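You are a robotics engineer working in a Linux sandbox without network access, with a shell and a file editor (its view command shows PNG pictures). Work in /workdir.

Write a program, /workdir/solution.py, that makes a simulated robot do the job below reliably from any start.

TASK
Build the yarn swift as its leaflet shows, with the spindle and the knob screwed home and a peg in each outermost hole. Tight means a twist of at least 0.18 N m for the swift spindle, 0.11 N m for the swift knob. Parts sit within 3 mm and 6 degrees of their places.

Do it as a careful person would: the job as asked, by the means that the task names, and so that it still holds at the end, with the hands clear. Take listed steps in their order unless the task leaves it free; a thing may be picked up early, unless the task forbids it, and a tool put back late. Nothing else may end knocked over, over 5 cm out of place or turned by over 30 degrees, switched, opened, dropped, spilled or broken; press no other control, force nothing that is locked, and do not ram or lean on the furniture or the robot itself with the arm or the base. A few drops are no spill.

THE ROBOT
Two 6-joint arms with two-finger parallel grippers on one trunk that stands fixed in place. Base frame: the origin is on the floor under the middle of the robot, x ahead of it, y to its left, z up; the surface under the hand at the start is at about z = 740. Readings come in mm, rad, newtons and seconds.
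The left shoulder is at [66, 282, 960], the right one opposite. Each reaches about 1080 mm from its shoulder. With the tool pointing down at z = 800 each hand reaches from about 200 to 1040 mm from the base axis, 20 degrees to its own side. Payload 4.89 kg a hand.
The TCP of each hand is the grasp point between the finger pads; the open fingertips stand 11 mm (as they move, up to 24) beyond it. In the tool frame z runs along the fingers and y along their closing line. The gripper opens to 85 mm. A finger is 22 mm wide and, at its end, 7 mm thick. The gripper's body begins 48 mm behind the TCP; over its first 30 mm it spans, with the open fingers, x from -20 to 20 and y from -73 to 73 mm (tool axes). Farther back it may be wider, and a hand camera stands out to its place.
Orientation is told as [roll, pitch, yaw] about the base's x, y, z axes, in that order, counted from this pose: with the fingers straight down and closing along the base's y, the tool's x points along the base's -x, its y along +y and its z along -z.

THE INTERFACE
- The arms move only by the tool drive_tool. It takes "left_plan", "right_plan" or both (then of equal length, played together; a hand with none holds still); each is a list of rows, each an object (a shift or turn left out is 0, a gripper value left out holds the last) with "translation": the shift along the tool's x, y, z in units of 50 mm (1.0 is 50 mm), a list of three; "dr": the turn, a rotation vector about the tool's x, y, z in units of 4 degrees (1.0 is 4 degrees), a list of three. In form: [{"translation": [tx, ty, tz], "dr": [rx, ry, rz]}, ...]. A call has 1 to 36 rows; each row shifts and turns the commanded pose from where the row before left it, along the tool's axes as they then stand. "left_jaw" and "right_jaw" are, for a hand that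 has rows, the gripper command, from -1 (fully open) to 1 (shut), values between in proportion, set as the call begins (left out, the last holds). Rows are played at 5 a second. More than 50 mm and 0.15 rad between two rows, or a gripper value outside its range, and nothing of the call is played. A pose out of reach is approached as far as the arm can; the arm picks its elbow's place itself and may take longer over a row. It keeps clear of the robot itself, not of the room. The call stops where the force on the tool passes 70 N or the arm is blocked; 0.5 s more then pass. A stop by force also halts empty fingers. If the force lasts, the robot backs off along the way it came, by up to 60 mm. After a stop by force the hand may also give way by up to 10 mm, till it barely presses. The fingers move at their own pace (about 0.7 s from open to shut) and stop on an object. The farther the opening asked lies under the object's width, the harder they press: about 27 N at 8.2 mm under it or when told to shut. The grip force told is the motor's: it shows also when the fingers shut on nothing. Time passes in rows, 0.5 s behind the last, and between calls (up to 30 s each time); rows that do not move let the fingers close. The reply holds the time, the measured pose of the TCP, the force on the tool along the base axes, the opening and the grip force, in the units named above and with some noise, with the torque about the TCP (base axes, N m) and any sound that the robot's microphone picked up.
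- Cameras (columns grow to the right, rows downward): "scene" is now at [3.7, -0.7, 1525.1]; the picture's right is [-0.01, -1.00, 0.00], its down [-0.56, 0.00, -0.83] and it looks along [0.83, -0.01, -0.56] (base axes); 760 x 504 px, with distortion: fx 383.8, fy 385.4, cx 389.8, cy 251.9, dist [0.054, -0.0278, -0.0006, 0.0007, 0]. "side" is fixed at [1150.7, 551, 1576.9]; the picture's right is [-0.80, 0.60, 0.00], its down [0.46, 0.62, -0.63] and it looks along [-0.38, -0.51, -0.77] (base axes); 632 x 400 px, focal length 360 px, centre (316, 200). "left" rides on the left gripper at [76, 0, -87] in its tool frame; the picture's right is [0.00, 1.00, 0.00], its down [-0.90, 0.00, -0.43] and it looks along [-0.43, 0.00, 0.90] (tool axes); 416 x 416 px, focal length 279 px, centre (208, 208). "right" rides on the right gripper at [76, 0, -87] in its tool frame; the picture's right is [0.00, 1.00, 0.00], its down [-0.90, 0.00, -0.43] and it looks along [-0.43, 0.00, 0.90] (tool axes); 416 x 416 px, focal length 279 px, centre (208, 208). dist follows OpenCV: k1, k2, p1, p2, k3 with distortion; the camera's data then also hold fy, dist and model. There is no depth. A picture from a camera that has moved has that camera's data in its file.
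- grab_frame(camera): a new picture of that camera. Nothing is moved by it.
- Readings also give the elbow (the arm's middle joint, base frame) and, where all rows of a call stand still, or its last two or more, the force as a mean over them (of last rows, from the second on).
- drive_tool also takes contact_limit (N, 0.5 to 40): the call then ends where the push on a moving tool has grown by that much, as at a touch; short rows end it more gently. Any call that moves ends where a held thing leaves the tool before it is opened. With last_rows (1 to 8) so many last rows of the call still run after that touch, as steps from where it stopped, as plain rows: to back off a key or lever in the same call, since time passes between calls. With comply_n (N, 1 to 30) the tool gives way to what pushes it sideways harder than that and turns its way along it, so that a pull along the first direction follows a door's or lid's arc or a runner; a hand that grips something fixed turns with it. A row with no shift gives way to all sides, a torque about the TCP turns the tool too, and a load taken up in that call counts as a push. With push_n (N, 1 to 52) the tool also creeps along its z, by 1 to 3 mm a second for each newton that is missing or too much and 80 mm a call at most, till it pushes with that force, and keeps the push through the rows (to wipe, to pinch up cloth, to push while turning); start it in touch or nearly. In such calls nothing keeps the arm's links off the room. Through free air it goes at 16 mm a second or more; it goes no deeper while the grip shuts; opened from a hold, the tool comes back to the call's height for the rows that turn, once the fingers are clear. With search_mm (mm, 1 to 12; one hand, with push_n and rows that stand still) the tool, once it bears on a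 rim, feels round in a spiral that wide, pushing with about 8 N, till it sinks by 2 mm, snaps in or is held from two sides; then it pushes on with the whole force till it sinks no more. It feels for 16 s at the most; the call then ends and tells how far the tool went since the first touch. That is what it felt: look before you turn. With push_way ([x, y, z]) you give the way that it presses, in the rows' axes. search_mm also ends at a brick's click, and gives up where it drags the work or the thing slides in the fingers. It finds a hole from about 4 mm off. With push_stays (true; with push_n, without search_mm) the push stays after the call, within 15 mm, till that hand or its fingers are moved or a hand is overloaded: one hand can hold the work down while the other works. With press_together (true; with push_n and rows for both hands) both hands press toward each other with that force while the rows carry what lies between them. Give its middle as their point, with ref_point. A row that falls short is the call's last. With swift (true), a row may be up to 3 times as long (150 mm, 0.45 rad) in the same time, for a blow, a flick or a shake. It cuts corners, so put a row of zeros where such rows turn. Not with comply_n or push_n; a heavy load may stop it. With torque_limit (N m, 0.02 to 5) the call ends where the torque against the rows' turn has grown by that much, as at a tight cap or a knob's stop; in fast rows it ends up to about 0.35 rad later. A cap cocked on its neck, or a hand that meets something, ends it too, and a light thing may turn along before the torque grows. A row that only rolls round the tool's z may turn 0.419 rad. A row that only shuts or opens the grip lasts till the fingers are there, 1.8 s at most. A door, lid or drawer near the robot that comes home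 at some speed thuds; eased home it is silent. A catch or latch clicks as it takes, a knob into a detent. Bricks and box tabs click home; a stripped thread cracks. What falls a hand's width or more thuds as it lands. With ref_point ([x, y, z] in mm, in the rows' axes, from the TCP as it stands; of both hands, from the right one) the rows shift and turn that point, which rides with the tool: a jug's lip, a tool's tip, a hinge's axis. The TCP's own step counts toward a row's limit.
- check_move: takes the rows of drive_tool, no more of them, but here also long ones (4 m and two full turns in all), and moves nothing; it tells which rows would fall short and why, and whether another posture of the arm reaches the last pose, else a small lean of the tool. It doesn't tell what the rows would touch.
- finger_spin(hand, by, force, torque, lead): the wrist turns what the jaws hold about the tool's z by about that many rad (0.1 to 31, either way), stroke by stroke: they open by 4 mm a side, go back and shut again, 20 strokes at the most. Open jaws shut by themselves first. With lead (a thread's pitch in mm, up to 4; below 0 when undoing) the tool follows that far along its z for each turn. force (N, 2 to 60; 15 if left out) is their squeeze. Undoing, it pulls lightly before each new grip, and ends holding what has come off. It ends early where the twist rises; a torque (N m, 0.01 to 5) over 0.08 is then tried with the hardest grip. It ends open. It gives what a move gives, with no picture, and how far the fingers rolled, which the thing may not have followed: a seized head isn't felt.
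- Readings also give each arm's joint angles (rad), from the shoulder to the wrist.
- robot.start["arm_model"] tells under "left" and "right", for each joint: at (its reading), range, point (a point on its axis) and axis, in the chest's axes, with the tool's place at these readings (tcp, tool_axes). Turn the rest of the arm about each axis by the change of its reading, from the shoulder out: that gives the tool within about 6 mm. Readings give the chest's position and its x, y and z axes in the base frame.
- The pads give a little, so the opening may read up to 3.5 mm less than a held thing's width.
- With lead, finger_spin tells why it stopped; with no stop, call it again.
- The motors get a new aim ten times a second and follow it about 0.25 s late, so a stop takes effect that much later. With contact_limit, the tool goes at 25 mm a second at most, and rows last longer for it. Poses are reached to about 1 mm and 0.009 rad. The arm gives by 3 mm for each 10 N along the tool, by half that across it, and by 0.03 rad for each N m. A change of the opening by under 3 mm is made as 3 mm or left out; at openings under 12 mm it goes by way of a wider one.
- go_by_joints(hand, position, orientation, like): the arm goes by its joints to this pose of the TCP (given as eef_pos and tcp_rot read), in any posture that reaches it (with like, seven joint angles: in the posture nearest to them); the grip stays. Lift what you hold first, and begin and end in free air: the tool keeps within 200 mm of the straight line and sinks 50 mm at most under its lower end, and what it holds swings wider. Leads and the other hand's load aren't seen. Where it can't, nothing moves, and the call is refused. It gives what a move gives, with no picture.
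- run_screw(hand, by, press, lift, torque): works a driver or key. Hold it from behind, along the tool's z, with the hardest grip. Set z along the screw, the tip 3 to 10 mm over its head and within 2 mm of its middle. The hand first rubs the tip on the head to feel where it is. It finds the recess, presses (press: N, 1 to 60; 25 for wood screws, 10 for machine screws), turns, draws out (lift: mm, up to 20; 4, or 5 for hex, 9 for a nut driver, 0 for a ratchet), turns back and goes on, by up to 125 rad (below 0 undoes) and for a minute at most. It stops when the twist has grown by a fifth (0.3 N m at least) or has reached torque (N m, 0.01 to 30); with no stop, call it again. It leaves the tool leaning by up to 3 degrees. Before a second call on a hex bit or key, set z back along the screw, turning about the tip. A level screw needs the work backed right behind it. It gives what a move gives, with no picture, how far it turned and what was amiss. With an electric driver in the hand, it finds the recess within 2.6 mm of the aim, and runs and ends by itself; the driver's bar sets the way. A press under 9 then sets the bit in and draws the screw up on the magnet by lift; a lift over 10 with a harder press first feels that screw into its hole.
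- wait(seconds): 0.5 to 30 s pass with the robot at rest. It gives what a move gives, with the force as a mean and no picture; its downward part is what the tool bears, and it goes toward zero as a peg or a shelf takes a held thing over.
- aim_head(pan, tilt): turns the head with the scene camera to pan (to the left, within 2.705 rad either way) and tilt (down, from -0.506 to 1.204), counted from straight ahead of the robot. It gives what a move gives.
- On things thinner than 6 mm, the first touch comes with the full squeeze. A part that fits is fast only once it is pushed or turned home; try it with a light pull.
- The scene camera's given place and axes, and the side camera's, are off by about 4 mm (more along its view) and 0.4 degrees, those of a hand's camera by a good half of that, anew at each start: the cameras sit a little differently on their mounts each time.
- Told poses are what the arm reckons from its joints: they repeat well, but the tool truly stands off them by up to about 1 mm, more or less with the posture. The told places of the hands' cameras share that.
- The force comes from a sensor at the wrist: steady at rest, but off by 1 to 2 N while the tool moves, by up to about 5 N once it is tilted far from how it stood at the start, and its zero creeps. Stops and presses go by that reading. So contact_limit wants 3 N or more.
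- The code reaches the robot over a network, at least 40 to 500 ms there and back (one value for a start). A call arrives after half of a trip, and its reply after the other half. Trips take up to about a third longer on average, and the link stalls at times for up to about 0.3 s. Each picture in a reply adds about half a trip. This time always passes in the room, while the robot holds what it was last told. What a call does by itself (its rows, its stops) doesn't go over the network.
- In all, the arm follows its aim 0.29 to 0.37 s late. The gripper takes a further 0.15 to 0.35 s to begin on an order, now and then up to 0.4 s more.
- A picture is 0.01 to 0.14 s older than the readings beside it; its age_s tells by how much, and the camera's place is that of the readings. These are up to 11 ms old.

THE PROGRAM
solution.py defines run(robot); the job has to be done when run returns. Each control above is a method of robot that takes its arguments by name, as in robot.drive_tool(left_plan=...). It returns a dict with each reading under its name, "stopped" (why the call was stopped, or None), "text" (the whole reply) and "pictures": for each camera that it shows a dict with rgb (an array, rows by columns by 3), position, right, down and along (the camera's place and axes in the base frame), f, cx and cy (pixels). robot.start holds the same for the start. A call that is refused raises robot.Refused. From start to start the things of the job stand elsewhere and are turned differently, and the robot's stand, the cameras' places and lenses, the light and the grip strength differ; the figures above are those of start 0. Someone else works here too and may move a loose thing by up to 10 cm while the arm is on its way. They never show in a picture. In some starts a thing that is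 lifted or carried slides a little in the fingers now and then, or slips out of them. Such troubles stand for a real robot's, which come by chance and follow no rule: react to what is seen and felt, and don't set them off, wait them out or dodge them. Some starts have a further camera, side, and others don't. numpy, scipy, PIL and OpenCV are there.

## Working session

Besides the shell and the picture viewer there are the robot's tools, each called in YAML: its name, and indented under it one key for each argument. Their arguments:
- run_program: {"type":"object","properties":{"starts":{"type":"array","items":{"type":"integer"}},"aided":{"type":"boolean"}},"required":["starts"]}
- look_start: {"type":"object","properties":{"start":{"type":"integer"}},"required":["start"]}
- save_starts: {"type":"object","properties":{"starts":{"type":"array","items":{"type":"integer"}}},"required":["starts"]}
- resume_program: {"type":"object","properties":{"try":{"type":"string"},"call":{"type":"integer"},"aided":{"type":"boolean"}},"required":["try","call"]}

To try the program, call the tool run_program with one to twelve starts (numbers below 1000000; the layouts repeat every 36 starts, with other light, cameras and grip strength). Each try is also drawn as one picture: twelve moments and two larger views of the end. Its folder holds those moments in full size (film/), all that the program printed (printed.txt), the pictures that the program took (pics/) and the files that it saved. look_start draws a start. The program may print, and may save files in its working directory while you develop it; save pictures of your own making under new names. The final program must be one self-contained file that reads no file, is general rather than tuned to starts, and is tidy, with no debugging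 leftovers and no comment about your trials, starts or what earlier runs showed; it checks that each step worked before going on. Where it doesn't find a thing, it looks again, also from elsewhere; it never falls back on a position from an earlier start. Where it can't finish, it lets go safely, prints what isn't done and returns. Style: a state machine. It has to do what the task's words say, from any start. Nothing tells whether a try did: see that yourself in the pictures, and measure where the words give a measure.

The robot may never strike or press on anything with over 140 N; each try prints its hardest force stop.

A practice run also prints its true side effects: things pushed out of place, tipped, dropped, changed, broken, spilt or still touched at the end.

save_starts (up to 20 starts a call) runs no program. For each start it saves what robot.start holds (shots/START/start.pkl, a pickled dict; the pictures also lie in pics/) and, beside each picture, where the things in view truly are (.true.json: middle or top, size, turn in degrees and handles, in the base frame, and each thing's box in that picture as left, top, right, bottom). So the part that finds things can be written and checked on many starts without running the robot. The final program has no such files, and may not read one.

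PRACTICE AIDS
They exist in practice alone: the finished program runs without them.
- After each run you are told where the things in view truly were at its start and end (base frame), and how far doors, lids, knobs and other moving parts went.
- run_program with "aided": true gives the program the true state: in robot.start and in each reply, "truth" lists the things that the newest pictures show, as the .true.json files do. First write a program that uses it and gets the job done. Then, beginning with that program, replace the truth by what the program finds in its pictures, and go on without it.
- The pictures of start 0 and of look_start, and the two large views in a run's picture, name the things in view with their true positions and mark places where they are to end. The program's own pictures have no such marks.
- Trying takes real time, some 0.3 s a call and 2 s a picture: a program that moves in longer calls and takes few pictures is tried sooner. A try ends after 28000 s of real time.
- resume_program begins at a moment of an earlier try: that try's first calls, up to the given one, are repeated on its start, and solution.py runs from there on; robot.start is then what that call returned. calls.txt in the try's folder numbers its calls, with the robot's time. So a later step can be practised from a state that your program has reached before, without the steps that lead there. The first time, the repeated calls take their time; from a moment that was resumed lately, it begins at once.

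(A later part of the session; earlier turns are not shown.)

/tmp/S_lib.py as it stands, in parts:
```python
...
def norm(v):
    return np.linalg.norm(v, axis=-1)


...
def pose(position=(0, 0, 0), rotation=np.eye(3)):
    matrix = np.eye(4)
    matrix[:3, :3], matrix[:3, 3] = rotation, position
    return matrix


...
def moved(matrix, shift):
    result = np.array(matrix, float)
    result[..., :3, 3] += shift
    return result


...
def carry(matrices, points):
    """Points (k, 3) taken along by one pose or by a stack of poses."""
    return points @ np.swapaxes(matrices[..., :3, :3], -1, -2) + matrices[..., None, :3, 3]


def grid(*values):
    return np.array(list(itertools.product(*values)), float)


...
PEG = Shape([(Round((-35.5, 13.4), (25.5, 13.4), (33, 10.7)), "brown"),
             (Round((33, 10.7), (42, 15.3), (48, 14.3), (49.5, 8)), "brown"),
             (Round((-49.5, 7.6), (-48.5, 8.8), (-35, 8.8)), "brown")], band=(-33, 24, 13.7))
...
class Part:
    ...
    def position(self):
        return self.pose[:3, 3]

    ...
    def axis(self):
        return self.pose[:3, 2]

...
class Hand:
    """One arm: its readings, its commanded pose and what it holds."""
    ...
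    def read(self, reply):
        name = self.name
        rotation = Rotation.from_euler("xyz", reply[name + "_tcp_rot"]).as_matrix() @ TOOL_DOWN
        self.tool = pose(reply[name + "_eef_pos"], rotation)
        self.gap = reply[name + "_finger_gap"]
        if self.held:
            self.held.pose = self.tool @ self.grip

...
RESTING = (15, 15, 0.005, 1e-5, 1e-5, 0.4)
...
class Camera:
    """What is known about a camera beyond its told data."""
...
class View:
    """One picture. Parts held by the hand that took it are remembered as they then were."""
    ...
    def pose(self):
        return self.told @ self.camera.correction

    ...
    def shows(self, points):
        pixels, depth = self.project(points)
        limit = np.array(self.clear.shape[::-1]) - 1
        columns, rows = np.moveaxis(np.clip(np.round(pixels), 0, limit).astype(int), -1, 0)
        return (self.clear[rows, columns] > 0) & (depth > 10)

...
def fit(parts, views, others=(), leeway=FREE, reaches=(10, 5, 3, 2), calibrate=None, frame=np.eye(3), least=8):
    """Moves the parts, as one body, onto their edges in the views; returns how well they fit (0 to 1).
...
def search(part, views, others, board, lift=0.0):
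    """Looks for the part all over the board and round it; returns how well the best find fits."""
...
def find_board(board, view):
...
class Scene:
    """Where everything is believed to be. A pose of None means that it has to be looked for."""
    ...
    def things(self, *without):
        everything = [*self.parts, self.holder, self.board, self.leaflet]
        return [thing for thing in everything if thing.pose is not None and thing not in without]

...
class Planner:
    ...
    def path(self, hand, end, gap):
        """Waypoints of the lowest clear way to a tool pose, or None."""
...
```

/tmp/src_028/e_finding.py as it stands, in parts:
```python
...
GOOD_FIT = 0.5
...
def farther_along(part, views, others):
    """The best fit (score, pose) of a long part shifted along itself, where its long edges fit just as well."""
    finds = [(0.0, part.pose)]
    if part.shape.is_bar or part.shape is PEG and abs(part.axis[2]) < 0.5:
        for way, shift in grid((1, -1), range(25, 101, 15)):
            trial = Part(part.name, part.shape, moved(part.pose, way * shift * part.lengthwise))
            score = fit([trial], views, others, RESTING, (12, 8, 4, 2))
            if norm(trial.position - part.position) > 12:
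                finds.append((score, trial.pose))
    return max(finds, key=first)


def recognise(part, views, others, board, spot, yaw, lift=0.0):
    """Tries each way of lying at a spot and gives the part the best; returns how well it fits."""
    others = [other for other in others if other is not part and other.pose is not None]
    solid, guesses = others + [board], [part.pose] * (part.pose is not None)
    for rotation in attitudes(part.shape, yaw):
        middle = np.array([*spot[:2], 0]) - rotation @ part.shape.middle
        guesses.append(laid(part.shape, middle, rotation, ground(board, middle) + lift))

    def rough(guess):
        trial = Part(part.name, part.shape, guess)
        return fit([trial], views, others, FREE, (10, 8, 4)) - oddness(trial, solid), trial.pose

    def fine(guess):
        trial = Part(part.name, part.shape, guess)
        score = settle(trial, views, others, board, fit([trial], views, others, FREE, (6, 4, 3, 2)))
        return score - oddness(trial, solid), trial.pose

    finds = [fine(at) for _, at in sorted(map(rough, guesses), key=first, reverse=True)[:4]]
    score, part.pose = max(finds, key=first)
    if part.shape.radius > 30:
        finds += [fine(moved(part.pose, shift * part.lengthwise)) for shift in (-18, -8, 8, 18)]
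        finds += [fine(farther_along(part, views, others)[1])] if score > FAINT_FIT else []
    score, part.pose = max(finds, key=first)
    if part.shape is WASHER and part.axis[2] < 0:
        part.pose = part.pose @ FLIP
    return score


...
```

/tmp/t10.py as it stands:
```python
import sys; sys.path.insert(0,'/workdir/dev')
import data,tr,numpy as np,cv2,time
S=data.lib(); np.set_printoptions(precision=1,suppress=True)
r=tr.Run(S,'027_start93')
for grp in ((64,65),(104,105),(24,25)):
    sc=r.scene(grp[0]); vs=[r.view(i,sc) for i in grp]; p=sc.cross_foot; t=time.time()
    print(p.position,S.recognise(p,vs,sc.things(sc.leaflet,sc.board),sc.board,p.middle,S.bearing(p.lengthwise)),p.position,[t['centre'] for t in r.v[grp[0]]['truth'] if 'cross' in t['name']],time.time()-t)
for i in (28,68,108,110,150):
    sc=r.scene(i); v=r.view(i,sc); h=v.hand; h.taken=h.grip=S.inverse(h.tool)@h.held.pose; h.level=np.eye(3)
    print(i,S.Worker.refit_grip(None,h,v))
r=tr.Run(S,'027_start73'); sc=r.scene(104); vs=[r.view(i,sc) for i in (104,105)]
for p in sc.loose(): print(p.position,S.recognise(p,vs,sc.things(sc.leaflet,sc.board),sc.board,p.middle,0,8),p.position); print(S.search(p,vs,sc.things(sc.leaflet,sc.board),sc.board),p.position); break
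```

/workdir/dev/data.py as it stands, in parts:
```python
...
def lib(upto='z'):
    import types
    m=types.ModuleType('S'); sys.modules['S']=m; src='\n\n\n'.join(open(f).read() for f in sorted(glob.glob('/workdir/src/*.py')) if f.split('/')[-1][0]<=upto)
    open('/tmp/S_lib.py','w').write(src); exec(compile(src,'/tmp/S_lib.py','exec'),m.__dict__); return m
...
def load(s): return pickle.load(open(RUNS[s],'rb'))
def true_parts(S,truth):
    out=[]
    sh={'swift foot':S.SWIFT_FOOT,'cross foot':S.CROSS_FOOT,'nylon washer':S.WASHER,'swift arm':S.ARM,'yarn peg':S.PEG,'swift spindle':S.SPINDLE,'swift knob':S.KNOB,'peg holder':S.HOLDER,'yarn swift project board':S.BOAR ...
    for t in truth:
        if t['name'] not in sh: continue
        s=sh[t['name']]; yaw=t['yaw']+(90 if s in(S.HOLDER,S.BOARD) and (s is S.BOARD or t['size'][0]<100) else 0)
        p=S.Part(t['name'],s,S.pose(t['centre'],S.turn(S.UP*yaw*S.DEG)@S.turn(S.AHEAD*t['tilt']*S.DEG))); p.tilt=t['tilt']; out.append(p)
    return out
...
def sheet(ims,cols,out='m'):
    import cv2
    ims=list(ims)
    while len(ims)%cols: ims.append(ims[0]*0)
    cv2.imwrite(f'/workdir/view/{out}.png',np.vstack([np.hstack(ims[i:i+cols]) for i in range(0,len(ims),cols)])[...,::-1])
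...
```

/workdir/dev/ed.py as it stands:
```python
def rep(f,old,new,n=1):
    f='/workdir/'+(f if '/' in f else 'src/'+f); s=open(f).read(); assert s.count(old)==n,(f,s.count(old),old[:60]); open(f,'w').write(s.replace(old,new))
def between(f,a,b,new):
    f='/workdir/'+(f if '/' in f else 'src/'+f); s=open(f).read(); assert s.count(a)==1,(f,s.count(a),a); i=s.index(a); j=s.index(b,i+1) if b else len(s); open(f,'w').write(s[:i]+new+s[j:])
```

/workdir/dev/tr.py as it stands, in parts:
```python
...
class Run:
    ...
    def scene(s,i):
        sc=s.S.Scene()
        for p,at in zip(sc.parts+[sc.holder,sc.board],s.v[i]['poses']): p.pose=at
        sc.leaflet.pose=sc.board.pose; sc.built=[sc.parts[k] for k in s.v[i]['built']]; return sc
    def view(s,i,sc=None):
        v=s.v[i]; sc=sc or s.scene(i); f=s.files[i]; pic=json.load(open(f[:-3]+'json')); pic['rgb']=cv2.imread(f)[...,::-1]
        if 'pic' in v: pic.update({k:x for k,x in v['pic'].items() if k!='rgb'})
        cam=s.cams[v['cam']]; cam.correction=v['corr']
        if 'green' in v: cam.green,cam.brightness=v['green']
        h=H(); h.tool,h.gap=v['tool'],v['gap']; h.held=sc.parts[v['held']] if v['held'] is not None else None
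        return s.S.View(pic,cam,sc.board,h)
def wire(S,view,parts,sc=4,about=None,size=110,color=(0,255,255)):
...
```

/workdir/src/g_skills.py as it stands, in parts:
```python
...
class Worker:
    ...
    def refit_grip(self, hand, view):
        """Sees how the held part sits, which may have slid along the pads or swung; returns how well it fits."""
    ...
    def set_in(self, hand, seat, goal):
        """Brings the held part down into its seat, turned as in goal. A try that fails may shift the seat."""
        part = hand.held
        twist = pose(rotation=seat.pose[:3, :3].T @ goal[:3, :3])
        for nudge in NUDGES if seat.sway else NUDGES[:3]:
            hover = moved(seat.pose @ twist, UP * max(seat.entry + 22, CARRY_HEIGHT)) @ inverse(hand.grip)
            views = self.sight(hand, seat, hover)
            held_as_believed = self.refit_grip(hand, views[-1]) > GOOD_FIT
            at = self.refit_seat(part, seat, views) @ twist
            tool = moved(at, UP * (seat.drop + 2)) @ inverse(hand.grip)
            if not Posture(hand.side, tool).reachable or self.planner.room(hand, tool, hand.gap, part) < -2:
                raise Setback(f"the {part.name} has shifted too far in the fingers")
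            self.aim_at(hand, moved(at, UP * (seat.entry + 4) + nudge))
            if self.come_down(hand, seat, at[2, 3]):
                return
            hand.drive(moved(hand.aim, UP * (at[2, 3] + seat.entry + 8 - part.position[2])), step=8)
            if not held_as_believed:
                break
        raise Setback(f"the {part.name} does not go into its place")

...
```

```bash
cd /workdir; export OMP_NUM_THREADS=1 OPENBLAS_NUM_THREADS=1; cat > dev/t_light.py <<'E'
# colour balance, board finding and part fits in the start pictures of many starts
import sys,glob,json,pickle,collections; sys.path.insert(0,'/workdir/dev')
import data,numpy as np,cv2
S=data.lib(); np.set_printoptions(precision=2,suppress=True,linewidth=170)
G=[]; B=[]; F=collections.defaultdict(list)
for d in sorted(glob.glob('/workdir/shots/*'),key=lambda d:int(d.split('/')[-1])):
    n=int(d.split('/')[-1]); st=pickle.load(open(d+'/start.pkl','rb'))
    T=json.load(open(d+'/pics/000_scene.true.json')); T=T['things'] if isinstance(T,dict) else T
    P=data.true_parts(S,T); sc=S.Scene(); cam=S.Camera()
    s=S.find_board(sc.board,S.View(st['pictures']['scene'],cam,sc.board))
    tb=[p for p in P if p.shape is S.BOARD]
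    B.append((round(s,2),round(float(S.norm((tb[0].position-sc.board.position)[:2])),1) if tb else -1,n,cam.green.round(2).tolist(),round(float(cam.brightness))))
    class R: start=st
    for name,side in (('left',1),('right',-1)):
        h=S.Hand(R,name,side); v=S.View(st['pictures'][name],h.camera,sc.board,h)
        if not np.isfinite(h.camera.reddest): continue
        G.append((*h.camera.green,h.camera.brightness,n))
        for p in P:
            if p.shape in (S.BOARD,S.HOLDER) or p.tilt not in (0,180) or p.shape is S.SPINDLE: continue
            if v.shows(S.carry(p.pose,p.shape.surface)).mean()<(.5 if p.shape.is_bar else .95): continue
            t=S.Part('',p.shape,p.pose); F[p.name.split()[-1]].append((round(S.fit([t],[v],[q for q in P if q is not p and q.shape is not S.BOARD],S.RESTING),2),n,name[0]))
G=np.array(G); print(len(G),'R',np.percentile(G[:,0],[0,5,50,95,100]),'B',np.percentile(G[:,1],[0,5,50,95,100]),'L',np.percentile(G[:,2],[0,5,50,95,100]))
print('board low',sorted(B)[:4],'far',sorted(B,key=lambda b:-b[1])[:3])
for k,v in F.items(): print(k,len(v),sorted(v)[len(v)//2][0],sorted(v)[:7])
E
python dev/t_light.py
```

```text
191 R [-0.35 -0.22 -0.17 -0.11 -0.08] B [-0.18 -0.15 -0.1  -0.03  0.04] L [ 66.97  92.54 122.31 154.86 197.44]
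board low [(0.57, 17.6, 22, [-0.17000000178813934, -0.09000000357627869], 110), (0.58, 15.2, 235, [-0.09000000357627869, -0.10999999940395355], 108), (0.58, 18.9, 226, [-0.17000000178813934, -0.17000000178813934], 96), (0.59, 4.6, 21, [-0.1599999964237213, -0.14000000059604645], 118)] far [(0.65, 20.7, 10, [-0.14000000059604645, -0.09000000357627869], 111), (0.59, 20.1, 234, [-0.11999999731779099, -0.12999999523162842], 91), (0.58, 18.9, 226, [-0.17000000178813934, -0.17000000178813934], 96)]
foot 174 0.87 [(0.67, 23, 'r'), (0.68, 252, 'r'), (0.7, 8, 'r'), (0.7, 215, 'l'), (0.71, 17, 'l'), (0.72, 230, 'l'), (0.73, 200, 'r')]
washer 151 0.81 [(0.68, 257, 'l'), (0.68, 259, 'l'), (0.69, 200, 'l'), (0.72, 8, 'l'), (0.72, 236, 'l'), (0.73, 13, 'l'), (0.73, 206, 'l')]
arm 143 0.9 [(0.68, 18, 'l'), (0.68, 215, 'l'), (0.78, 227, 'l'), (0.79, 237, 'l'), (0.79, 244, 'l'), (0.8, 231, 'l'), (0.8, 248, 'l')]
peg 328 0.83 [(0.37, 250, 'r'), (0.42, 241, 'r'), (0.45, 244, 'r'), (0.45, 251, 'r'), (0.52, 225, 'r'), (0.54, 9, 'r'), (0.54, 258, 'r')]
knob 81 0.77 [(0.55, 222, 'l'), (0.64, 31, 'l'), (0.66, 33, 'l'), (0.67, 28, 'l'), (0.69, 25, 'l'), (0.7, 258, 'l'), (0.71, 205, 'l')]
```

```bash
cd /workdir; export OMP_NUM_THREADS=1 OPENBLAS_NUM_THREADS=1; cat > dev/t_stress.py <<'E'
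# the first survey under made-up camera faults
import sys,time; sys.path.insert(0,'/workdir/dev')
import data,tr,numpy as np,cv2
S=data.lib(); rng=np.random.default_rng(0)
FAULTS={'warm':((1.25,1,.82),0,0),'cool':((.78,1,1.25),0,0),'green':((.88,1.08,.88),0,0),'dark':((.45,)*3,0,2),'bright':((1.55,)*3,0,0),'blur':((1,)*3,1.4,0),'noise':((1,)*3,0,9)}
imread=cv2.imread
for name in sys.argv[1:]:
  for fault,(gain,blur,noise) in FAULTS.items():
    def rd(f):
        im=imread(f).astype(np.float32)*np.float32(gain[::-1])
        if blur: im=cv2.GaussianBlur(im,(0,0),blur)
        return (im+rng.normal(0,noise,im.shape)).clip(0,255).astype(np.uint8)
    cv2.imread=rd
    r=tr.Run(S,name); e=18; sc=r.scene(e); idx=[0,1,2,3,9,10,11,12]
    for i in idx: r.v[i]['corr']=[v['corr'] for v in r.v[e:] if v['cam']==r.v[i]['cam']][0]; r.v[i].pop('green')
    views=[r.view(i,sc) for i in idx]; known=[(p.name.split()[-1],p.position.copy()) for p in sc.parts]
    for p in sc.parts+[sc.holder]: p.pose=None
    res=[]
    for p in sc.parts:
        s=S.search(p,views,sc.things(sc.leaflet),sc.board)
        d=999 if p.pose is None else min(S.norm(q-p.position) for n,q in known if n==p.name.split()[-1])
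        res.append(f"{p.name.split()[-1][:2]}{s*100:.0f}"+(f"(!{d:.0f})" if d>8 else ''))
    print(name[-8:],fault,*res,flush=True)
E
(python dev/t_stress.py 028_start99 > /tmp/s1.txt &  python dev/t_stress.py 028_start104 > /tmp/s2.txt; wait); cat /tmp/s1.txt /tmp/s2.txt
python - <<'E'
import sys,glob,re; sys.path.insert(0,'/workdir/dev')
import data,tr,numpy as np
S=data.lib(); np.set_printoptions(precision=1,suppress=True)
for d in sorted(glob.glob('/workdir/runs/02[678]_*')):
    r=tr.Run(S,d.split('/')[-1]); st=None; out=[]
    for l in open(d+'/trace.txt'):
        m=re.search(r'== (\w+)',l); st=m[1] if m else st
        m=re.search(r' v(\d+) .*came down (\w+) ([-\d.]+)',l)
        if m and st=='CROSS_FOOT' and len(out)<3:
            i=int(m[1])-1; sc=r.scene(i); T={t['name']:np.array(t['centre']) for t in r.v[i]['truth']}
            if 'cross foot' in T and 'swift foot' in T:
                e=((T['cross foot']-T['swift foot'])@sc.foot.pose[:3,:3])[:2]; out.append(f"{e}{m[2][0]}{m[3]}")
    print(d[-8:].lstrip('_'),*out,end=' | ')
E
```

```text
_start99 warm fo96 fo92 ar90 ar96 pe81 pe80 pe88 pe84 sp70(!9) wa94 wa75 kn90
_start99 cool fo98 fo92 ar94 ar97 pe82 pe80 pe87 pe85 sp64(!11) wa94 wa92 kn89
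_start99 green fo96 fo93 ar93 ar97 pe80 pe87 pe84 pe87 sp63(!22) wa94 wa93 kn90
_start99 dark fo96 fo92 ar96 ar92 pe78 pe77 pe84 pe81 sp62(!17) wa94 wa94 kn90
_start99 bright fo96 fo92 ar88 ar94 pe81 pe79 pe88 pe84 sp64(!18) wa88 wa89 kn92
_start99 blur fo97 fo90 ar96 ar88 pe80 pe87 pe81 pe87 sp62(!19) wa94 wa95 kn88
_start99 noise fo88 fo91 ar93 ar91 pe70 pe69 pe69 pe59 sp63(!14) wa91 wa91 kn84
start104 warm fo97 fo93 ar97 ar99 pe83 pe82 pe84 pe86 sp82 wa95 wa59 kn92
start104 cool fo97 fo93 ar98 ar100 pe82 pe81 pe84 pe86 sp80 wa95 wa57 kn91
start104 green fo97 fo94 ar97 ar99 pe83 pe82 pe84 pe86 sp81 wa95 wa53(!105) kn91
start104 dark fo96 fo95 ar97 ar99 pe82 pe79 pe83 pe85 sp80 wa95 wa83 kn90
start104 bright fo96 fo93 ar97 ar99 pe82 pe83 pe87 pe88 sp83 wa93 wa52 kn91
start104 blur fo97 fo91 ar92 ar98 pe84 pe79 pe82 pe86 sp82 wa94 wa77 kn87
start104 noise fo87 fo91 ar94 ar94 pe69 pe69 pe68 pe61 sp78 wa90 wa70 kn86
start40 [0.3 1. ]T1.3 | start54 [-0. -0.]T2.2 | start56 [0.4 1.4]T2.5 | start58 [-1.4  1.4]T1.6 | start60 [-2.1 -0.7]T0.4 | start61 [-1.4  0. ]T2.0 | start62 [-0. -0.]T0.0 | start64 [-1.4  0.3]T1.1 | start66 [-1.4  1.4]T2.2 | start67 [-0.3  1.4]F6.2 [0.5 0.9]F6.7 [-1.7  1. ]F9.1 | start68 [-1.4 -0. ]T0.9 | start69 [-0.   2.8]T2.4 | start60 [-1.2  0.7]T2.0 | start70 [-0.  1.]T-0.1 | start71 [-0.  2.]T2.3 | start73 [-0.4  2. ]T1.3 | start76 [-1. -1.]T2.2 | start82 [ 2.1 -0.7]T2.3 | start84 [ 1.4 -1.4]T-0.0 | start87 [-1. -1.]F8.2 [0. 1.]T2.2 | start88 [-0.7  0.7]T1.5 | start89 [-0.3 -1. ]T2.1 | start91 [-0.  0.]T2.2 | start93 [-0.2 57.8]F9.1 [ 0.2 58.7]F8.9 [-0.8 58.3]F8.9 | start102 [-1.4  0. ]T1.6 | start103 [-0.9  0.5]T2.4 | start104 [-1.4 55.8]F9.0 [-0.7 56.6]F8.8 [-0.5 56.6]F9.1 | start105 [ 0.7 -0.7]T4.2 | start111 [0. 0.]T1.7 | start113 | start116 [ 0.7 -0.7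]T4.4 | start117 [ 0.7 -1.2]T1.5 | start119 [ 0.7 -1.2]T2.6 | start73 [-1.2  0.8]T1.4 | start93 [-0. -0.]T2.3 | start99 [-0. -0.]T2.8 | 
```

```bash
cd /workdir; export OMP_NUM_THREADS=1 OPENBLAS_NUM_THREADS=1; cat > /tmp/t7.py <<'E'
import sys; sys.path.insert(0,'/workdir/dev')
import data,tr,numpy as np,cv2
S=data.lib(); np.set_printoptions(precision=1,suppress=True)
r=tr.Run(S,'028_start104'); ims=[]
for i in (26,27,28):
    sc=r.scene(i); v=r.view(i,sc); ims.append(tr.wire(S,v,[sc.cross_foot],1))
    print(i,[ (t['centre'],t['yaw']) for t in r.v[i]['truth'] if 'cross' in t['name']],sc.cross_foot.position)
data.sheet(ims,3)
E
python /tmp/t7.py
```

```text
26 [([789.0, -178.0, 758.0], 0.0)] [ 787.9 -179.7  758. ]
27 [([753.0, 144.0, 808.0], -45.0)] [792.4 102.2 807.2]
28 [([721.0, 197.0, 798.0], -45.0)] [761.  155.6 798.1]
```

View /workdir/view/m.png

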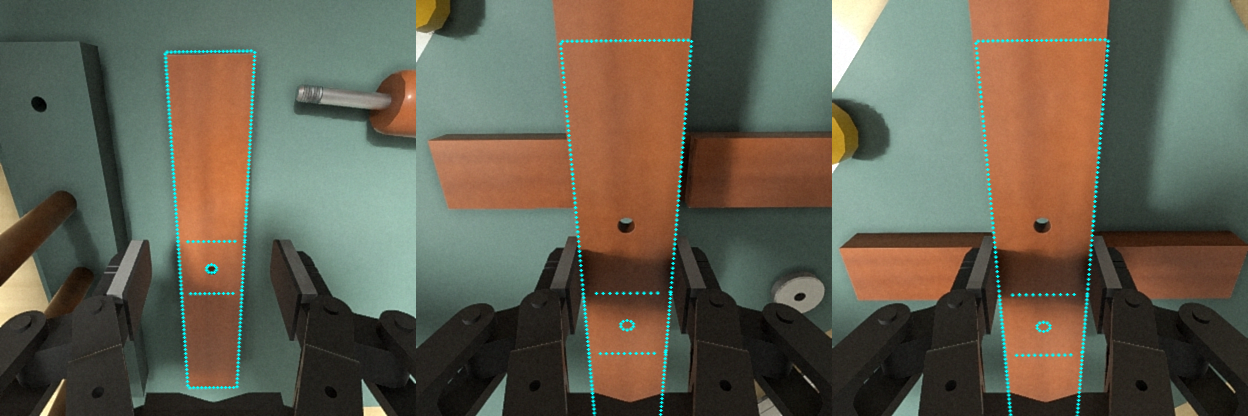

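```bash
cd /workdir/dev; export OMP_NUM_THREADS=1 OPENBLAS_NUM_THREADS=1; cat > /tmp/e1.py <<'E'
import sys; sys.path.insert(0,'/workdir/dev')
from ed import *
between('e_finding.py','''    finds = [(0.0, part.pose)]
    if part.shape.is_bar or''','''

def recognise''','''    here, finds = part.pose, [(0.0, part.pose)]
    if part.shape.is_bar or part.shape is PEG and abs(part.axis[2]) < 0.5:
        for way, shift in grid((1, -1), range(25, 101, 15)):
            part.pose = moved(here, way * shift * part.lengthwise)
            score = fit([part], views, others, RESTING, (12, 8, 4, 2))
            if norm(part.position - here[:3, 3]) > 12:
                finds.append((score, part.pose))
            part.pose = here
    return max(finds, key=first)
''')
rep('g_skills.py','''            held_as_believed = self.refit_grip(hand, views[-1]) > GOOD_FIT
''','''            held_as_believed = self.refit_grip(hand, views[-1]) > max(GOOD_FIT, farther_along(part, views[-1:], ())[0])
''')
E
python /tmp/e1.py; cd ..; cat > /tmp/t11.py <<'E'
import sys,glob,re,collections; sys.path.insert(0,'/workdir/dev')
import data,tr,numpy as np,cv2,time
S=data.lib(); G=collections.defaultdict(list)
for d in sorted(glob.glob('/workdir/runs/02[78]_*')):
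    r=tr.Run(S,d.split('/')[-1]); L=open(d+'/trace.txt').read().split('\n')
    for a,b in zip(L,L[1:]):
        m=re.search(r' v(\d+) .*grip change',a)
        if not m or ' swift ' not in b: continue
        i=int(m[1])-1; sc=r.scene(i); v=r.view(i,sc); p=v.hand.held
        if not p.shape.is_bar: continue
        s=S.fit([p],[v],(),(1.5,.6,.4,.005,.015,.005)); G[p.name+('*' if d.endswith(('027_start93','028_start104')) and p.name=='cross foot' else '')].append(round(s-S.farther_along(p,[v],())[0],2))
for k,v in G.items(): print(k,len(v),sorted(v)[:6],sorted(v)[len(v)//2],sorted(v)[-5:])
E
python /tmp/t11.py; python /tmp/t10.py 2>&1 | head -3; python dev/build.py dev/trace.py; awk 'length>120' src/*.py; cp -r src /tmp/src_029
```

```text
cross foot 22 [0.08, 0.08, 0.09, 0.1, 0.11, 0.11] 0.12 [0.14, 0.14, 0.15, 0.16, 0.16]
arm 46 [-0.09, -0.03, -0.02, -0.02, -0.01, -0.0] 0.08 [0.19, 0.2, 0.2, 0.2, 0.2]
cross foot* 58 [-0.6, -0.6, -0.6, -0.59, -0.59, -0.59] -0.18 [-0.03, -0.02, -0.01, 0.06, 0.11]
[747.7 -71.1 758. ] 0.9373062288756503 [805.3 -71.  758. ] [[804.0, -71.0, 758.0]] 1.456258773803711
[747.3 -69.2 758. ] 0.9496573466451843 [789.3 -69.8 758. ] [[788.0, -70.0, 758.0]] 1.449913740158081
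[786.8 -85.  758. ] 0.8084361191565492 [786.1 -85.2 758. ] [[785.0, -85.0, 758.0]] 1.4592905044555664
```

run_program:
  starts: [113,120,121,122,123,125,126,128,130,131,133,137]
  aided: true

```text
start 113: the program ran to its end; ended at 1284 s after 427 calls; force stops 0; side effects: none; picture: runs/032_start113/film.png
truly, at the start (base frame, mm): swift foot middle [800.0, 105.0, 758.0], turned -94.0 degrees; cross foot middle [799.0, -224.0, 758.0], turned 0.0 degrees; nylon washer middle [610.0, 32.0, 750.0], turned 150.0 degrees; nylon washer middle [953.0, 141.0, 753.0], turned 14.0 degrees; swift arm middle [795.0, 286.0, 757.0], turned 0.0 degrees; swift arm middle [794.0, 361.0, 757.0], turned 0.0 degrees; yarn peg middle [750.0, -305.0, 806.0], turned -90.0 degrees; yarn peg middle [800.0, -304.0, 806.0], turned -90.0 degrees; yarn peg middle [850.0, -304.0, 806.0], turned -90.0 degrees; yarn peg middle [900.0, -304.0, 806.0], turned -90.0 degrees; swift spindle middle [778.0, -363.0, 755.0], turned 93.0 degrees; swift knob middle [743.0, -86.0, 760.0], turned -33.0 degrees; peg holder middle [800.0, -304.0, 760.0], turned -90.0 degrees; yarn swift project board middle [797.0, 31.0, 744.0], turned -90.0 degrees
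truly, at the end (base frame, mm): swift foot middle [741.0, 37.0, 758.0], turned -135.0 degrees; cross foot middle [741.0, 37.0, 758.0], turned -45.0 degrees; nylon washer middle [741.0, 37.0, 801.0], turned -169.0 degrees; nylon washer middle [741.0, 37.0, 825.0], turned 0.0 degrees; swift arm middle [741.0, 37.0, 813.0], turned 44.0 degrees; swift arm middle [741.0, 37.0, 813.0], turned -46.0 degrees; yarn peg middle [852.0, 145.0, 856.0], turned -61.0 degrees; yarn peg middle [629.0, -70.0, 856.0], turned -65.0 degrees; yarn peg middle [633.0, 149.0, 856.0], turned -60.0 degrees; yarn peg middle [848.0, -74.0, 856.0], turned -67.0 degrees; swift spindle middle [741.0, 37.0, 796.0], turned 48.0 degrees; swift knob middle [741.0, 37.0, 841.0], turned -21.0 degrees; peg holder middle [801.0, -305.0, 760.0], turned -89.0 degrees
The yarn swift is built.

start 120: the program ran to its end; ended at 1400 s after 501 calls; force stops 0; side effects: none; picture: runs/032_start120/film.png
truly, at the start (base frame, mm): swift foot middle [849.0, 114.0, 758.0], turned -89.0 degrees; cross foot middle [843.0, -140.0, 758.0], turned 0.0 degrees; nylon washer middle [681.0, 356.0, 753.0], turned 149.0 degrees; nylon washer middle [937.0, 171.0, 753.0], turned -54.0 degrees; swift arm middle [777.0, 123.0, 757.0], turned 93.0 degrees; swift arm middle [835.0, 444.0, 757.0], turned 1.0 degrees; yarn peg middle [794.0, -222.0, 806.0], turned -89.0 degrees; yarn peg middle [844.0, -221.0, 806.0], turned -89.0 degrees; yarn peg middle [894.0, -220.0, 806.0], turned -89.0 degrees; yarn peg middle [944.0, -219.0, 806.0], turned -89.0 degrees; swift spindle middle [743.0, -166.0, 782.0], turned 35.0 degrees; swift knob middle [638.0, -147.0, 755.0], turned 81.0 degrees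; peg holder middle [844.0, -221.0, 760.0], turned -89.0 degrees; yarn swift project board middle [839.0, 114.0, 744.0], turned -89.0 degrees
truly, at the end (base frame, mm): swift foot middle [771.0, 133.0, 758.0], turned -134.0 degrees; cross foot middle [771.0, 133.0, 758.0], turned -44.0 degrees; nylon washer middle [771.0, 133.0, 825.0], turned 127.0 degrees; nylon washer middle [772.0, 133.0, 801.0], turned -63.0 degrees; swift arm middle [772.0, 133.0, 813.0], turned -135.0 degrees; swift arm middle [771.0, 133.0, 813.0], turned -45.0 degrees; yarn peg middle [881.0, 243.0, 856.0], turned -64.0 degrees; yarn peg middle [662.0, 24.0, 856.0], turned -66.0 degrees; yarn peg middle [881.0, 24.0, 856.0], turned -83.0 degrees; yarn peg middle [661.0, 242.0, 856.0], turned -51.0 degrees; swift spindle middle [771.0, 133.0, 796.0], turned -155.0 degrees; swift knob middle [771.0, 133.0, 841.0], turned 177.0 degrees
Setback while trying to put on the upper arm: the arm slipped out of the fingers
The yarn swift is built.

start 121: the program ran to its end; ended at 1180 s after 430 calls; force stops 0; side effects: none; picture: runs/032_start121/film.png
truly, at the start (base frame, mm): swift foot middle [801.0, 169.0, 758.0], turned 153.0 degrees; cross foot middle [786.0, 17.0, 758.0], turned 1.0 degrees; nylon washer middle [765.0, 460.0, 753.0], turned -163.0 degrees; nylon washer middle [954.0, 139.0, 753.0], turned -53.0 degrees; swift arm middle [775.0, 527.0, 757.0], turned 1.0 degrees; swift arm middle [773.0, 602.0, 757.0], turned 1.0 degrees; yarn peg middle [737.0, -64.0, 806.0], turned -89.0 degrees; yarn peg middle [787.0, -63.0, 806.0], turned -89.0 degrees; yarn peg middle [837.0, -62.0, 806.0], turned -89.0 degrees; yarn peg middle [887.0, -61.0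, 806.0], turned -89.0 degrees; swift spindle middle [587.0, 198.0, 754.0], turned 123.0 degrees; swift knob middle [736.0, 331.0, 760.0], turned 11.0 degrees; peg holder middle [787.0, -63.0, 760.0], turned -89.0 degrees; yarn swift project board middle [780.0, 272.0, 744.0], turned -89.0 degrees
truly, at the end (base frame, mm): swift foot middle [743.0, 206.0, 758.0], turned 136.0 degrees; cross foot middle [743.0, 206.0, 758.0], turned 46.0 degrees; nylon washer middle [743.0, 206.0, 825.0], turned -180.0 degrees; nylon washer middle [743.0, 206.0, 801.0], turned -58.0 degrees; swift arm middle [743.0, 206.0, 813.0], turned -44.0 degrees; swift arm middle [743.0, 206.0, 813.0], turned 46.0 degrees; yarn peg middle [851.0, 317.0, 856.0], turned -58.0 degrees; yarn peg middle [632.0, 315.0, 856.0], turned -66.0 degrees; yarn peg middle [854.0, 98.0, 856.0], turned -72.0 degrees; yarn peg middle [634.0, 96.0, 856.0], turned -78.0 degrees; swift spindle middle [743.0, 206.0, 796.0], turned -70.0 degrees; swift knob middle [743.0, 206.0, 841.0], turned 2.0 degrees; yarn swift project board middle [781.0, 272.0, 744.0], turned -89.0 degrees
The yarn swift is built.

start 122: the program ran to its end; ended at 1152 s after 422 calls; force stops 0; side effects: none; picture: runs/032_start122/film.png
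truly, at the start (base frame, mm): swift foot middle [698.0, 112.0, 758.0], turned -88.0 degrees; cross foot middle [797.0, -98.0, 758.0], turned 0.0 degrees; nylon washer middle [626.0, 125.0, 753.0], turned -37.0 degrees; nylon washer middle [952.0, 312.0, 753.0], turned -79.0 degrees; swift arm middle [795.0, 412.0, 757.0], turned 0.0 degrees; swift arm middle [794.0, 487.0, 757.0], turned 0.0 degrees; yarn peg middle [748.0, -178.0, 806.0], turned -90.0 degrees; yarn peg middle [798.0, -178.0, 806.0], turned -90.0 degrees; yarn peg middle [848.0, -178.0, 806.0], turned -90.0 degrees; yarn peg middle [898.0, -177.0, 806.0], turned -90.0 degrees; swift spindle middle [626.0, -174.0, 764.0], turned -152.0 degrees; swift knob middle [617.0, 68.0, 760.0], turned -81.0 degrees; peg holder middle [798.0, -178.0, 760.0], turned -90.0 degrees; yarn swift project board middle [796.0, 157.0, 744.0], turned -90.0 degrees
truly, at the end (base frame, mm): swift foot middle [747.0, 185.0, 758.0], turned -105.0 degrees; cross foot middle [747.0, 185.0, 758.0], turned -15.0 degrees; nylon washer middle [747.0, 185.0, 801.0], turned -41.0 degrees; nylon washer middle [747.0, 186.0, 825.0], turned -83.0 degrees; swift arm middle [747.0, 185.0, 813.0], turned 75.0 degrees; swift arm middle [746.0, 185.0, 813.0], turned -15.0 degrees; yarn peg middle [896.0, 144.0, 856.0], turned -60.0 degrees; yarn peg middle [788.0, 335.0, 856.0], turned -57.0 degrees; yarn peg middle [705.0, 36.0, 856.0], turned -70.0 degrees; yarn peg middle [597.0, 226.0, 856.0], turned -59.0 degrees; swift spindle middle [747.0, 185.0, 796.0], turned -73.0 degrees; swift knob middle [747.0, 185.0, 841.0], turned -84.0 degrees
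The yarn swift is built.

start 123: the program ran to its end; ended at 1282 s after 460 calls; force stops 0; side effects: none; picture: runs/032_start123/film.png
truly, at the start (base frame, mm): swift foot middle [784.0, 127.0, 758.0], turned 172.0 degrees; cross foot middle [850.0, -188.0, 758.0], turned 0.0 degrees; nylon washer middle [659.0, 55.0, 750.0], turned -13.0 degrees; nylon washer middle [953.0, 17.0, 753.0], turned 76.0 degrees; swift arm middle [816.0, 315.0, 757.0], turned 175.0 degrees; swift arm middle [847.0, 397.0, 757.0], turned 0.0 degrees; yarn peg middle [801.0, -268.0, 806.0], turned -90.0 degrees; yarn peg middle [851.0, -268.0, 806.0], turned -90.0 degrees; yarn peg middle [901.0, -267.0, 806.0], turned -90.0 degrees; yarn peg middle [951.0, -267.0, 806.0], turned -90.0 degrees; swift spindle middle [923.0, -331.0, 754.0], turned -79.0 degrees; swift knob middle [744.0, 17.0, 760.0], turned -116.0 degrees; yarn swift project board middle [849.0, 67.0, 744.0], turned -90.0 degrees
truly, at the end (base frame, mm): swift foot middle [807.0, 129.0, 758.0], turned -180.0 degrees; cross foot middle [806.0, 129.0, 758.0], turned 90.0 degrees; nylon washer middle [807.0, 129.0, 801.0], turned 39.0 degrees; nylon washer middle [806.0, 129.0, 825.0], turned 84.0 degrees; swift arm middle [807.0, 129.0, 813.0], turned 179.0 degrees; swift arm middle [807.0, 129.0, 813.0], turned -91.0 degrees; yarn peg middle [808.0, 284.0, 856.0], turned -49.0 degrees; yarn peg middle [805.0, -26.0, 856.0], turned -72.0 degrees; yarn peg middle [652.0, 131.0, 856.0], turned -51.0 degrees; yarn peg middle [962.0, 127.0, 856.0], turned -71.0 degrees; swift spindle middle [807.0, 129.0, 796.0], turned 121.0 degrees; swift knob middle [807.0, 129.0, 841.0], turned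 -122.0 degrees
The yarn swift is built.

start 125: the program ran to its end; ended at 1434 s after 433 calls; force stops 0; side effects: none; picture: runs/032_start125/film.png
truly, at the start (base frame, mm): swift foot middle [803.0, 49.0, 758.0], turned 116.0 degrees; cross foot middle [791.0, -258.0, 758.0], turned 0.0 degrees; nylon washer middle [658.0, 127.0, 753.0], turned 178.0 degrees; nylon washer middle [942.0, -58.0, 753.0], turned -102.0 degrees; swift arm middle [802.0, 267.0, 757.0], turned -175.0 degrees; swift arm middle [792.0, 327.0, 757.0], turned 0.0 degrees; yarn peg middle [741.0, -338.0, 806.0], turned -90.0 degrees; yarn peg middle [791.0, -338.0, 806.0], turned -90.0 degrees; yarn peg middle [841.0, -338.0, 806.0], turned -90.0 degrees; yarn peg middle [891.0, -338.0, 806.0], turned -90.0 degrees; swift spindle middle [681.0, -103.0, 764.0], turned 62.0 degrees; swift knob middle [600.0, -39.0, 752.0], turned -99.0 degrees; peg holder middle [791.0, -338.0, 760.0], turned -90.0 degrees; yarn swift project board middle [792.0, -3.0, 744.0], turned -90.0 degrees
truly, at the end (base frame, mm): swift foot middle [750.0, 77.0, 758.0], turned 105.0 degrees; cross foot middle [750.0, 77.0, 758.0], turned 15.0 degrees; nylon washer middle [750.0, 77.0, 801.0], turned -177.0 degrees; nylon washer middle [749.0, 77.0, 825.0], turned -88.0 degrees; swift arm middle [749.0, 77.0, 813.0], turned 105.0 degrees; swift arm middle [749.0, 77.0, 813.0], turned 14.0 degrees; yarn peg middle [599.0, 39.0, 856.0], turned -56.0 degrees; yarn peg middle [899.0, 115.0, 856.0], turned -57.0 degrees; yarn peg middle [710.0, 227.0, 856.0], turned -51.0 degrees; yarn peg middle [788.0, -73.0, 856.0], turned -69.0 degrees; swift spindle middle [750.0, 77.0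, 796.0], turned 88.0 degrees; swift knob middle [750.0, 77.0, 841.0], turned -96.0 degrees; peg holder middle [792.0, -337.0, 760.0], turned -90.0 degrees
The yarn swift is built.

start 126: the program ran to its end; ended at 1265 s after 396 calls; force stops 0; side effects: none; picture: runs/032_start126/film.png
truly, at the start (base frame, mm): swift foot middle [803.0, -116.0, 758.0], turned -53.0 degrees; cross foot middle [844.0, -267.0, 758.0], turned 1.0 degrees; nylon washer middle [736.0, 96.0, 753.0], turned -163.0 degrees; nylon washer middle [969.0, -64.0, 753.0], turned 15.0 degrees; swift arm middle [839.0, 243.0, 757.0], turned 1.0 degrees; swift arm middle [839.0, 318.0, 757.0], turned 1.0 degrees; yarn peg middle [795.0, -348.0, 806.0], turned -89.0 degrees; yarn peg middle [845.0, -347.0, 806.0], turned -89.0 degrees; yarn peg middle [895.0, -347.0, 806.0], turned -89.0 degrees; yarn peg middle [945.0, -346.0, 806.0], turned -89.0 degrees; swift spindle middle [648.0, -398.0, 755.0], turned 54.0 degrees; swift knob middle [680.0, -167.0, 760.0], turned -175.0 degrees; peg holder middle [845.0, -347.0, 760.0], turned -89.0 degrees; yarn swift project board middle [842.0, -12.0, 744.0], turned -89.0 degrees
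truly, at the end (base frame, mm): swift foot middle [803.0, -83.0, 758.0], turned -30.0 degrees; cross foot middle [803.0, -83.0, 758.0], turned 60.0 degrees; nylon washer middle [803.0, -83.0, 825.0], turned -175.0 degrees; nylon washer middle [803.0, -83.0, 801.0], turned 22.0 degrees; swift arm middle [803.0, -84.0, 813.0], turned -30.0 degrees; swift arm middle [803.0, -84.0, 813.0], turned 60.0 degrees; yarn peg middle [726.0, -218.0, 856.0], turned -84.0 degrees; yarn peg middle [881.0, 51.0, 856.0], turned -64.0 degrees; yarn peg middle [669.0, -6.0, 856.0], turned -54.0 degrees; yarn peg middle [938.0, -161.0, 856.0], turned -73.0 degrees; swift spindle middle [803.0, -83.0, 796.0], turned 50.0 degrees; swift knob middle [803.0, -83.0, 841.0], turned -162.0 degrees
The yarn swift is built.

start 128: the program ran to its end; ended at 1235 s after 435 calls; force stops 0; side effects: none; picture: runs/032_start128/film.png
truly, at the start (base frame, mm): swift foot middle [809.0, 93.0, 758.0], turned 95.0 degrees; cross foot middle [837.0, -144.0, 758.0], turned 1.0 degrees; nylon washer middle [656.0, 101.0, 753.0], turned 30.0 degrees; nylon washer middle [907.0, 230.0, 753.0], turned -112.0 degrees; swift arm middle [824.0, 366.0, 757.0], turned 1.0 degrees; swift arm middle [822.0, 441.0, 757.0], turned 1.0 degrees; yarn peg middle [789.0, -225.0, 806.0], turned -89.0 degrees; yarn peg middle [839.0, -224.0, 806.0], turned -89.0 degrees; yarn peg middle [889.0, -222.0, 806.0], turned -89.0 degrees; yarn peg middle [939.0, -221.0, 806.0], turned -89.0 degrees; swift spindle middle [881.0, -69.0, 764.0], turned -67.0 degrees; swift knob middle [760.0, 264.0, 760.0], turned 34.0 degrees; yarn swift project board middle [830.0, 111.0, 744.0], turned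 -89.0 degrees; peg holder middle [839.0, -224.0, 760.0], turned -89.0 degrees
truly, at the end (base frame, mm): swift foot middle [780.0, 140.0, 758.0], turned 62.0 degrees; cross foot middle [781.0, 140.0, 758.0], turned -28.0 degrees; nylon washer middle [781.0, 140.0, 825.0], turned 37.0 degrees; nylon washer middle [781.0, 141.0, 801.0], turned -118.0 degrees; swift arm middle [780.0, 141.0, 813.0], turned 62.0 degrees; swift arm middle [780.0, 141.0, 813.0], turned -28.0 degrees; yarn peg middle [852.0, 277.0, 856.0], turned -60.0 degrees; yarn peg middle [917.0, 68.0, 856.0], turned -60.0 degrees; yarn peg middle [707.0, 4.0, 856.0], turned -62.0 degrees; yarn peg middle [643.0, 213.0, 856.0], turned -48.0 degrees; swift spindle middle [780.0, 140.0, 796.0], turned -89.0 degrees; swift knob middle [780.0, 140.0, 841.0], turned 30.0 degrees
The yarn swift is built.

start 130: the program ran to its end; ended at 1268 s after 441 calls; force stops 0; side effects: none; picture: runs/032_start130/film.png
truly, at the start (base frame, mm): swift foot middle [818.0, 232.0, 758.0], turned -6.0 degrees; cross foot middle [799.0, -69.0, 758.0], turned 1.0 degrees; nylon washer middle [716.0, 326.0, 753.0], turned -17.0 degrees; nylon washer middle [877.0, 117.0, 753.0], turned 135.0 degrees; swift arm middle [789.0, 441.0, 757.0], turned 1.0 degrees; swift arm middle [787.0, 516.0, 757.0], turned 1.0 degrees; yarn peg middle [750.0, -150.0, 806.0], turned -89.0 degrees; yarn peg middle [800.0, -149.0, 806.0], turned -89.0 degrees; yarn peg middle [850.0, -148.0, 806.0], turned -89.0 degrees; yarn peg middle [900.0, -147.0, 806.0], turned -89.0 degrees; swift spindle middle [779.0, 14.0, 764.0], turned -149.0 degrees; swift knob middle [624.0, -107.0, 760.0], turned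 163.0 degrees; peg holder middle [800.0, -149.0, 760.0], turned -89.0 degrees; yarn swift project board middle [794.0, 186.0, 744.0], turned -89.0 degrees
truly, at the end (base frame, mm): swift foot middle [725.0, 173.0, 758.0], turned -44.0 degrees; cross foot middle [725.0, 173.0, 758.0], turned 46.0 degrees; nylon washer middle [725.0, 173.0, 825.0], turned -29.0 degrees; nylon washer middle [725.0, 173.0, 801.0], turned 131.0 degrees; swift arm middle [725.0, 173.0, 813.0], turned -45.0 degrees; swift arm middle [725.0, 173.0, 813.0], turned 45.0 degrees; yarn peg middle [835.0, 282.0, 856.0], turned -62.0 degrees; yarn peg middle [615.0, 64.0, 856.0], turned -38.0 degrees; yarn peg middle [615.0, 282.0, 856.0], turned -51.0 degrees; yarn peg middle [835.0, 64.0, 856.0], turned -77.0 degrees; swift spindle middle [725.0, 173.0, 796.0], turned -97.0 degrees; swift knob middle [725.0, 173.0, 841.0], turned -164.0 degrees
Setback while trying to put on the upper washer: the washer is not where it was
The yarn swift is built.

start 131: the program ran to its end; ended at 1254 s after 422 calls; force stops 0; side effects: none; picture: runs/032_start131/film.png
truly, at the start (base frame, mm): swift foot middle [787.0, 34.0, 758.0], turned 21.0 degrees; cross foot middle [835.0, -193.0, 758.0], turned -1.0 degrees; nylon washer middle [751.0, 152.0, 753.0], turned 52.0 degrees; nylon washer middle [946.0, -14.0, 753.0], turned -159.0 degrees; swift arm middle [876.0, 341.0, 757.0], turned 177.0 degrees; swift arm middle [840.0, 392.0, 757.0], turned -1.0 degrees; yarn peg middle [784.0, -272.0, 806.0], turned -91.0 degrees; yarn peg middle [834.0, -273.0, 806.0], turned -91.0 degrees; yarn peg middle [884.0, -273.0, 806.0], turned -91.0 degrees; yarn peg middle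 [934.0, -274.0, 806.0], turned -91.0 degrees; swift spindle middle [816.0, -312.0, 763.0], turned -78.0 degrees; swift knob middle [803.0, -89.0, 760.0], turned 61.0 degrees; yarn swift project board middle [837.0, 62.0, 744.0], turned -91.0 degrees; peg holder middle [834.0, -273.0, 760.0], turned -91.0 degrees
truly, at the end (base frame, mm): swift foot middle [771.0, 35.0, 758.0], turned 44.0 degrees; cross foot middle [771.0, 34.0, 758.0], turned -46.0 degrees; nylon washer middle [772.0, 35.0, 801.0], turned 46.0 degrees; nylon washer middle [771.0, 35.0, 825.0], turned -156.0 degrees; swift arm middle [771.0, 34.0, 813.0], turned -136.0 degrees; swift arm middle [771.0, 35.0, 813.0], turned -46.0 degrees; yarn peg middle [664.0, 147.0, 856.0], turned -57.0 degrees; yarn peg middle [879.0, -77.0, 856.0], turned -71.0 degrees; yarn peg middle [883.0, 142.0, 856.0], turned -61.0 degrees; yarn peg middle [659.0, -73.0, 856.0], turned -72.0 degrees; swift spindle middle [771.0, 35.0, 796.0], turned 84.0 degrees; swift knob middle [771.0, 35.0, 841.0], turned 76.0 degrees
The yarn swift is built.

start 133: the program ran to its end; ended at 1330 s after 506 calls; force stops 0; side effects: none; picture: runs/032_start133/film.png
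truly, at the start (base frame, mm): swift foot middle [705.0, -45.0, 758.0], turned -169.0 degrees; cross foot middle [795.0, -224.0, 758.0], turned 1.0 degrees; nylon washer middle [733.0, 418.0, 750.0], turned -66.0 degrees; nylon washer middle [925.0, -72.0, 753.0], turned -97.0 degrees; swift arm middle [785.0, 286.0, 757.0], turned 1.0 degrees; swift arm middle [783.0, 361.0, 757.0], turned 1.0 degrees; yarn peg middle [747.0, -305.0, 806.0], turned -89.0 degrees; yarn peg middle [797.0, -304.0, 806.0], turned -89.0 degrees; yarn peg middle [847.0, -303.0, 806.0], turned -89.0 degrees; yarn peg middle [897.0, -302.0, 806.0], turned -89.0 degrees; swift spindle middle [773.0, -153.0, 764.0], turned 158.0 degrees; swift knob middle [819.0, 55.0, 760.0], turned -163.0 degrees; peg holder middle [797.0, -304.0, 760.0], turned -89.0 degrees; yarn swift project board middle [790.0, 31.0, 744.0], turned -89.0 degrees
truly, at the end (base frame, mm): swift foot middle [721.0, 53.0, 758.0], turned -134.0 degrees; cross foot middle [721.0, 53.0, 758.0], turned -44.0 degrees; nylon washer middle [721.0, 53.0, 825.0], turned -112.0 degrees; nylon washer middle [721.0, 53.0, 801.0], turned -89.0 degrees; swift arm middle [721.0, 53.0, 813.0], turned 46.0 degrees; swift arm middle [721.0, 53.0, 813.0], turned -44.0 degrees; yarn peg middle [829.0, 164.0, 856.0], turned -33.0 degrees; yarn peg middle [613.0, -58.0, 856.0], turned -65.0 degrees; yarn peg middle [610.0, 161.0, 856.0], turned -51.0 degrees; yarn peg middle [832.0, -55.0, 856.0], turned -68.0 degrees; swift spindle middle [721.0, 53.0, 796.0], turned 95.0 degrees; swift knob middle [721.0, 53.0, 841.0], turned -161.0 degrees; peg holder middle [798.0, -304.0, 760.0], turned -89.0 degrees
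Setback while trying to stand the spindle in the feet: the spindle slipped out of the fingers
Setback while trying to put on the upper washer: the washer slipped out of the fingers
The yarn swift is built.

start 137: the program ran to its end; ended at 1196 s after 431 calls; force stops 0; side effects: none; picture: runs/032_start137/film.png
truly, at the start (base frame, mm): swift foot middle [813.0, 190.0, 758.0], turned -84.0 degrees; cross foot middle [790.0, -74.0, 758.0], turned 0.0 degrees; nylon washer middle [813.0, 563.0, 752.0], turned 74.0 degrees; nylon washer middle [894.0, 66.0, 753.0], turned -147.0 degrees; swift arm middle [717.0, 260.0, 757.0], turned 97.0 degrees; swift arm middle [792.0, 511.0, 757.0], turned 0.0 degrees; yarn peg middle [740.0, -154.0, 806.0], turned -90.0 degrees; yarn peg middle [790.0, -154.0, 806.0], turned -90.0 degrees; yarn peg middle [840.0, -155.0, 806.0], turned -90.0 degrees; yarn peg middle [890.0, -155.0, 806.0], turned -90.0 degrees; swift spindle middle [628.0, 139.0, 764.0], turned -167.0 degrees; swift knob middle [612.0, -72.0, 760.0], turned -63.0 degrees; peg holder middle [790.0, -154.0, 760.0], turned -90.0 degrees; yarn swift project board middle [791.0, 181.0, 744.0], turned -90.0 degrees
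truly, at the end (base frame, mm): swift foot middle [742.0, 234.0, 758.0], turned -90.0 degrees; cross foot middle [742.0, 234.0, 758.0], turned 0.0 degrees; nylon washer middle [742.0, 234.0, 825.0], turned 42.0 degrees; nylon washer middle [743.0, 234.0, 801.0], turned -144.0 degrees; swift arm middle [743.0, 234.0, 813.0], turned 90.0 degrees; swift arm middle [743.0, 234.0, 813.0], turned 0.0 degrees; yarn peg middle [898.0, 234.0, 856.0], turned -62.0 degrees; yarn peg middle [743.0, 389.0, 856.0], turned -49.0 degrees; yarn peg middle [588.0, 235.0, 856.0], turned -55.0 degrees; yarn peg middle [743.0, 79.0, 856.0], turned -75.0 degrees; swift spindle middle [742.0, 234.0, 796.0], turned 176.0 degrees; swift knob middle [742.0, 234.0, 841.0], turned -30.0 degrees
The yarn swift is built.
```

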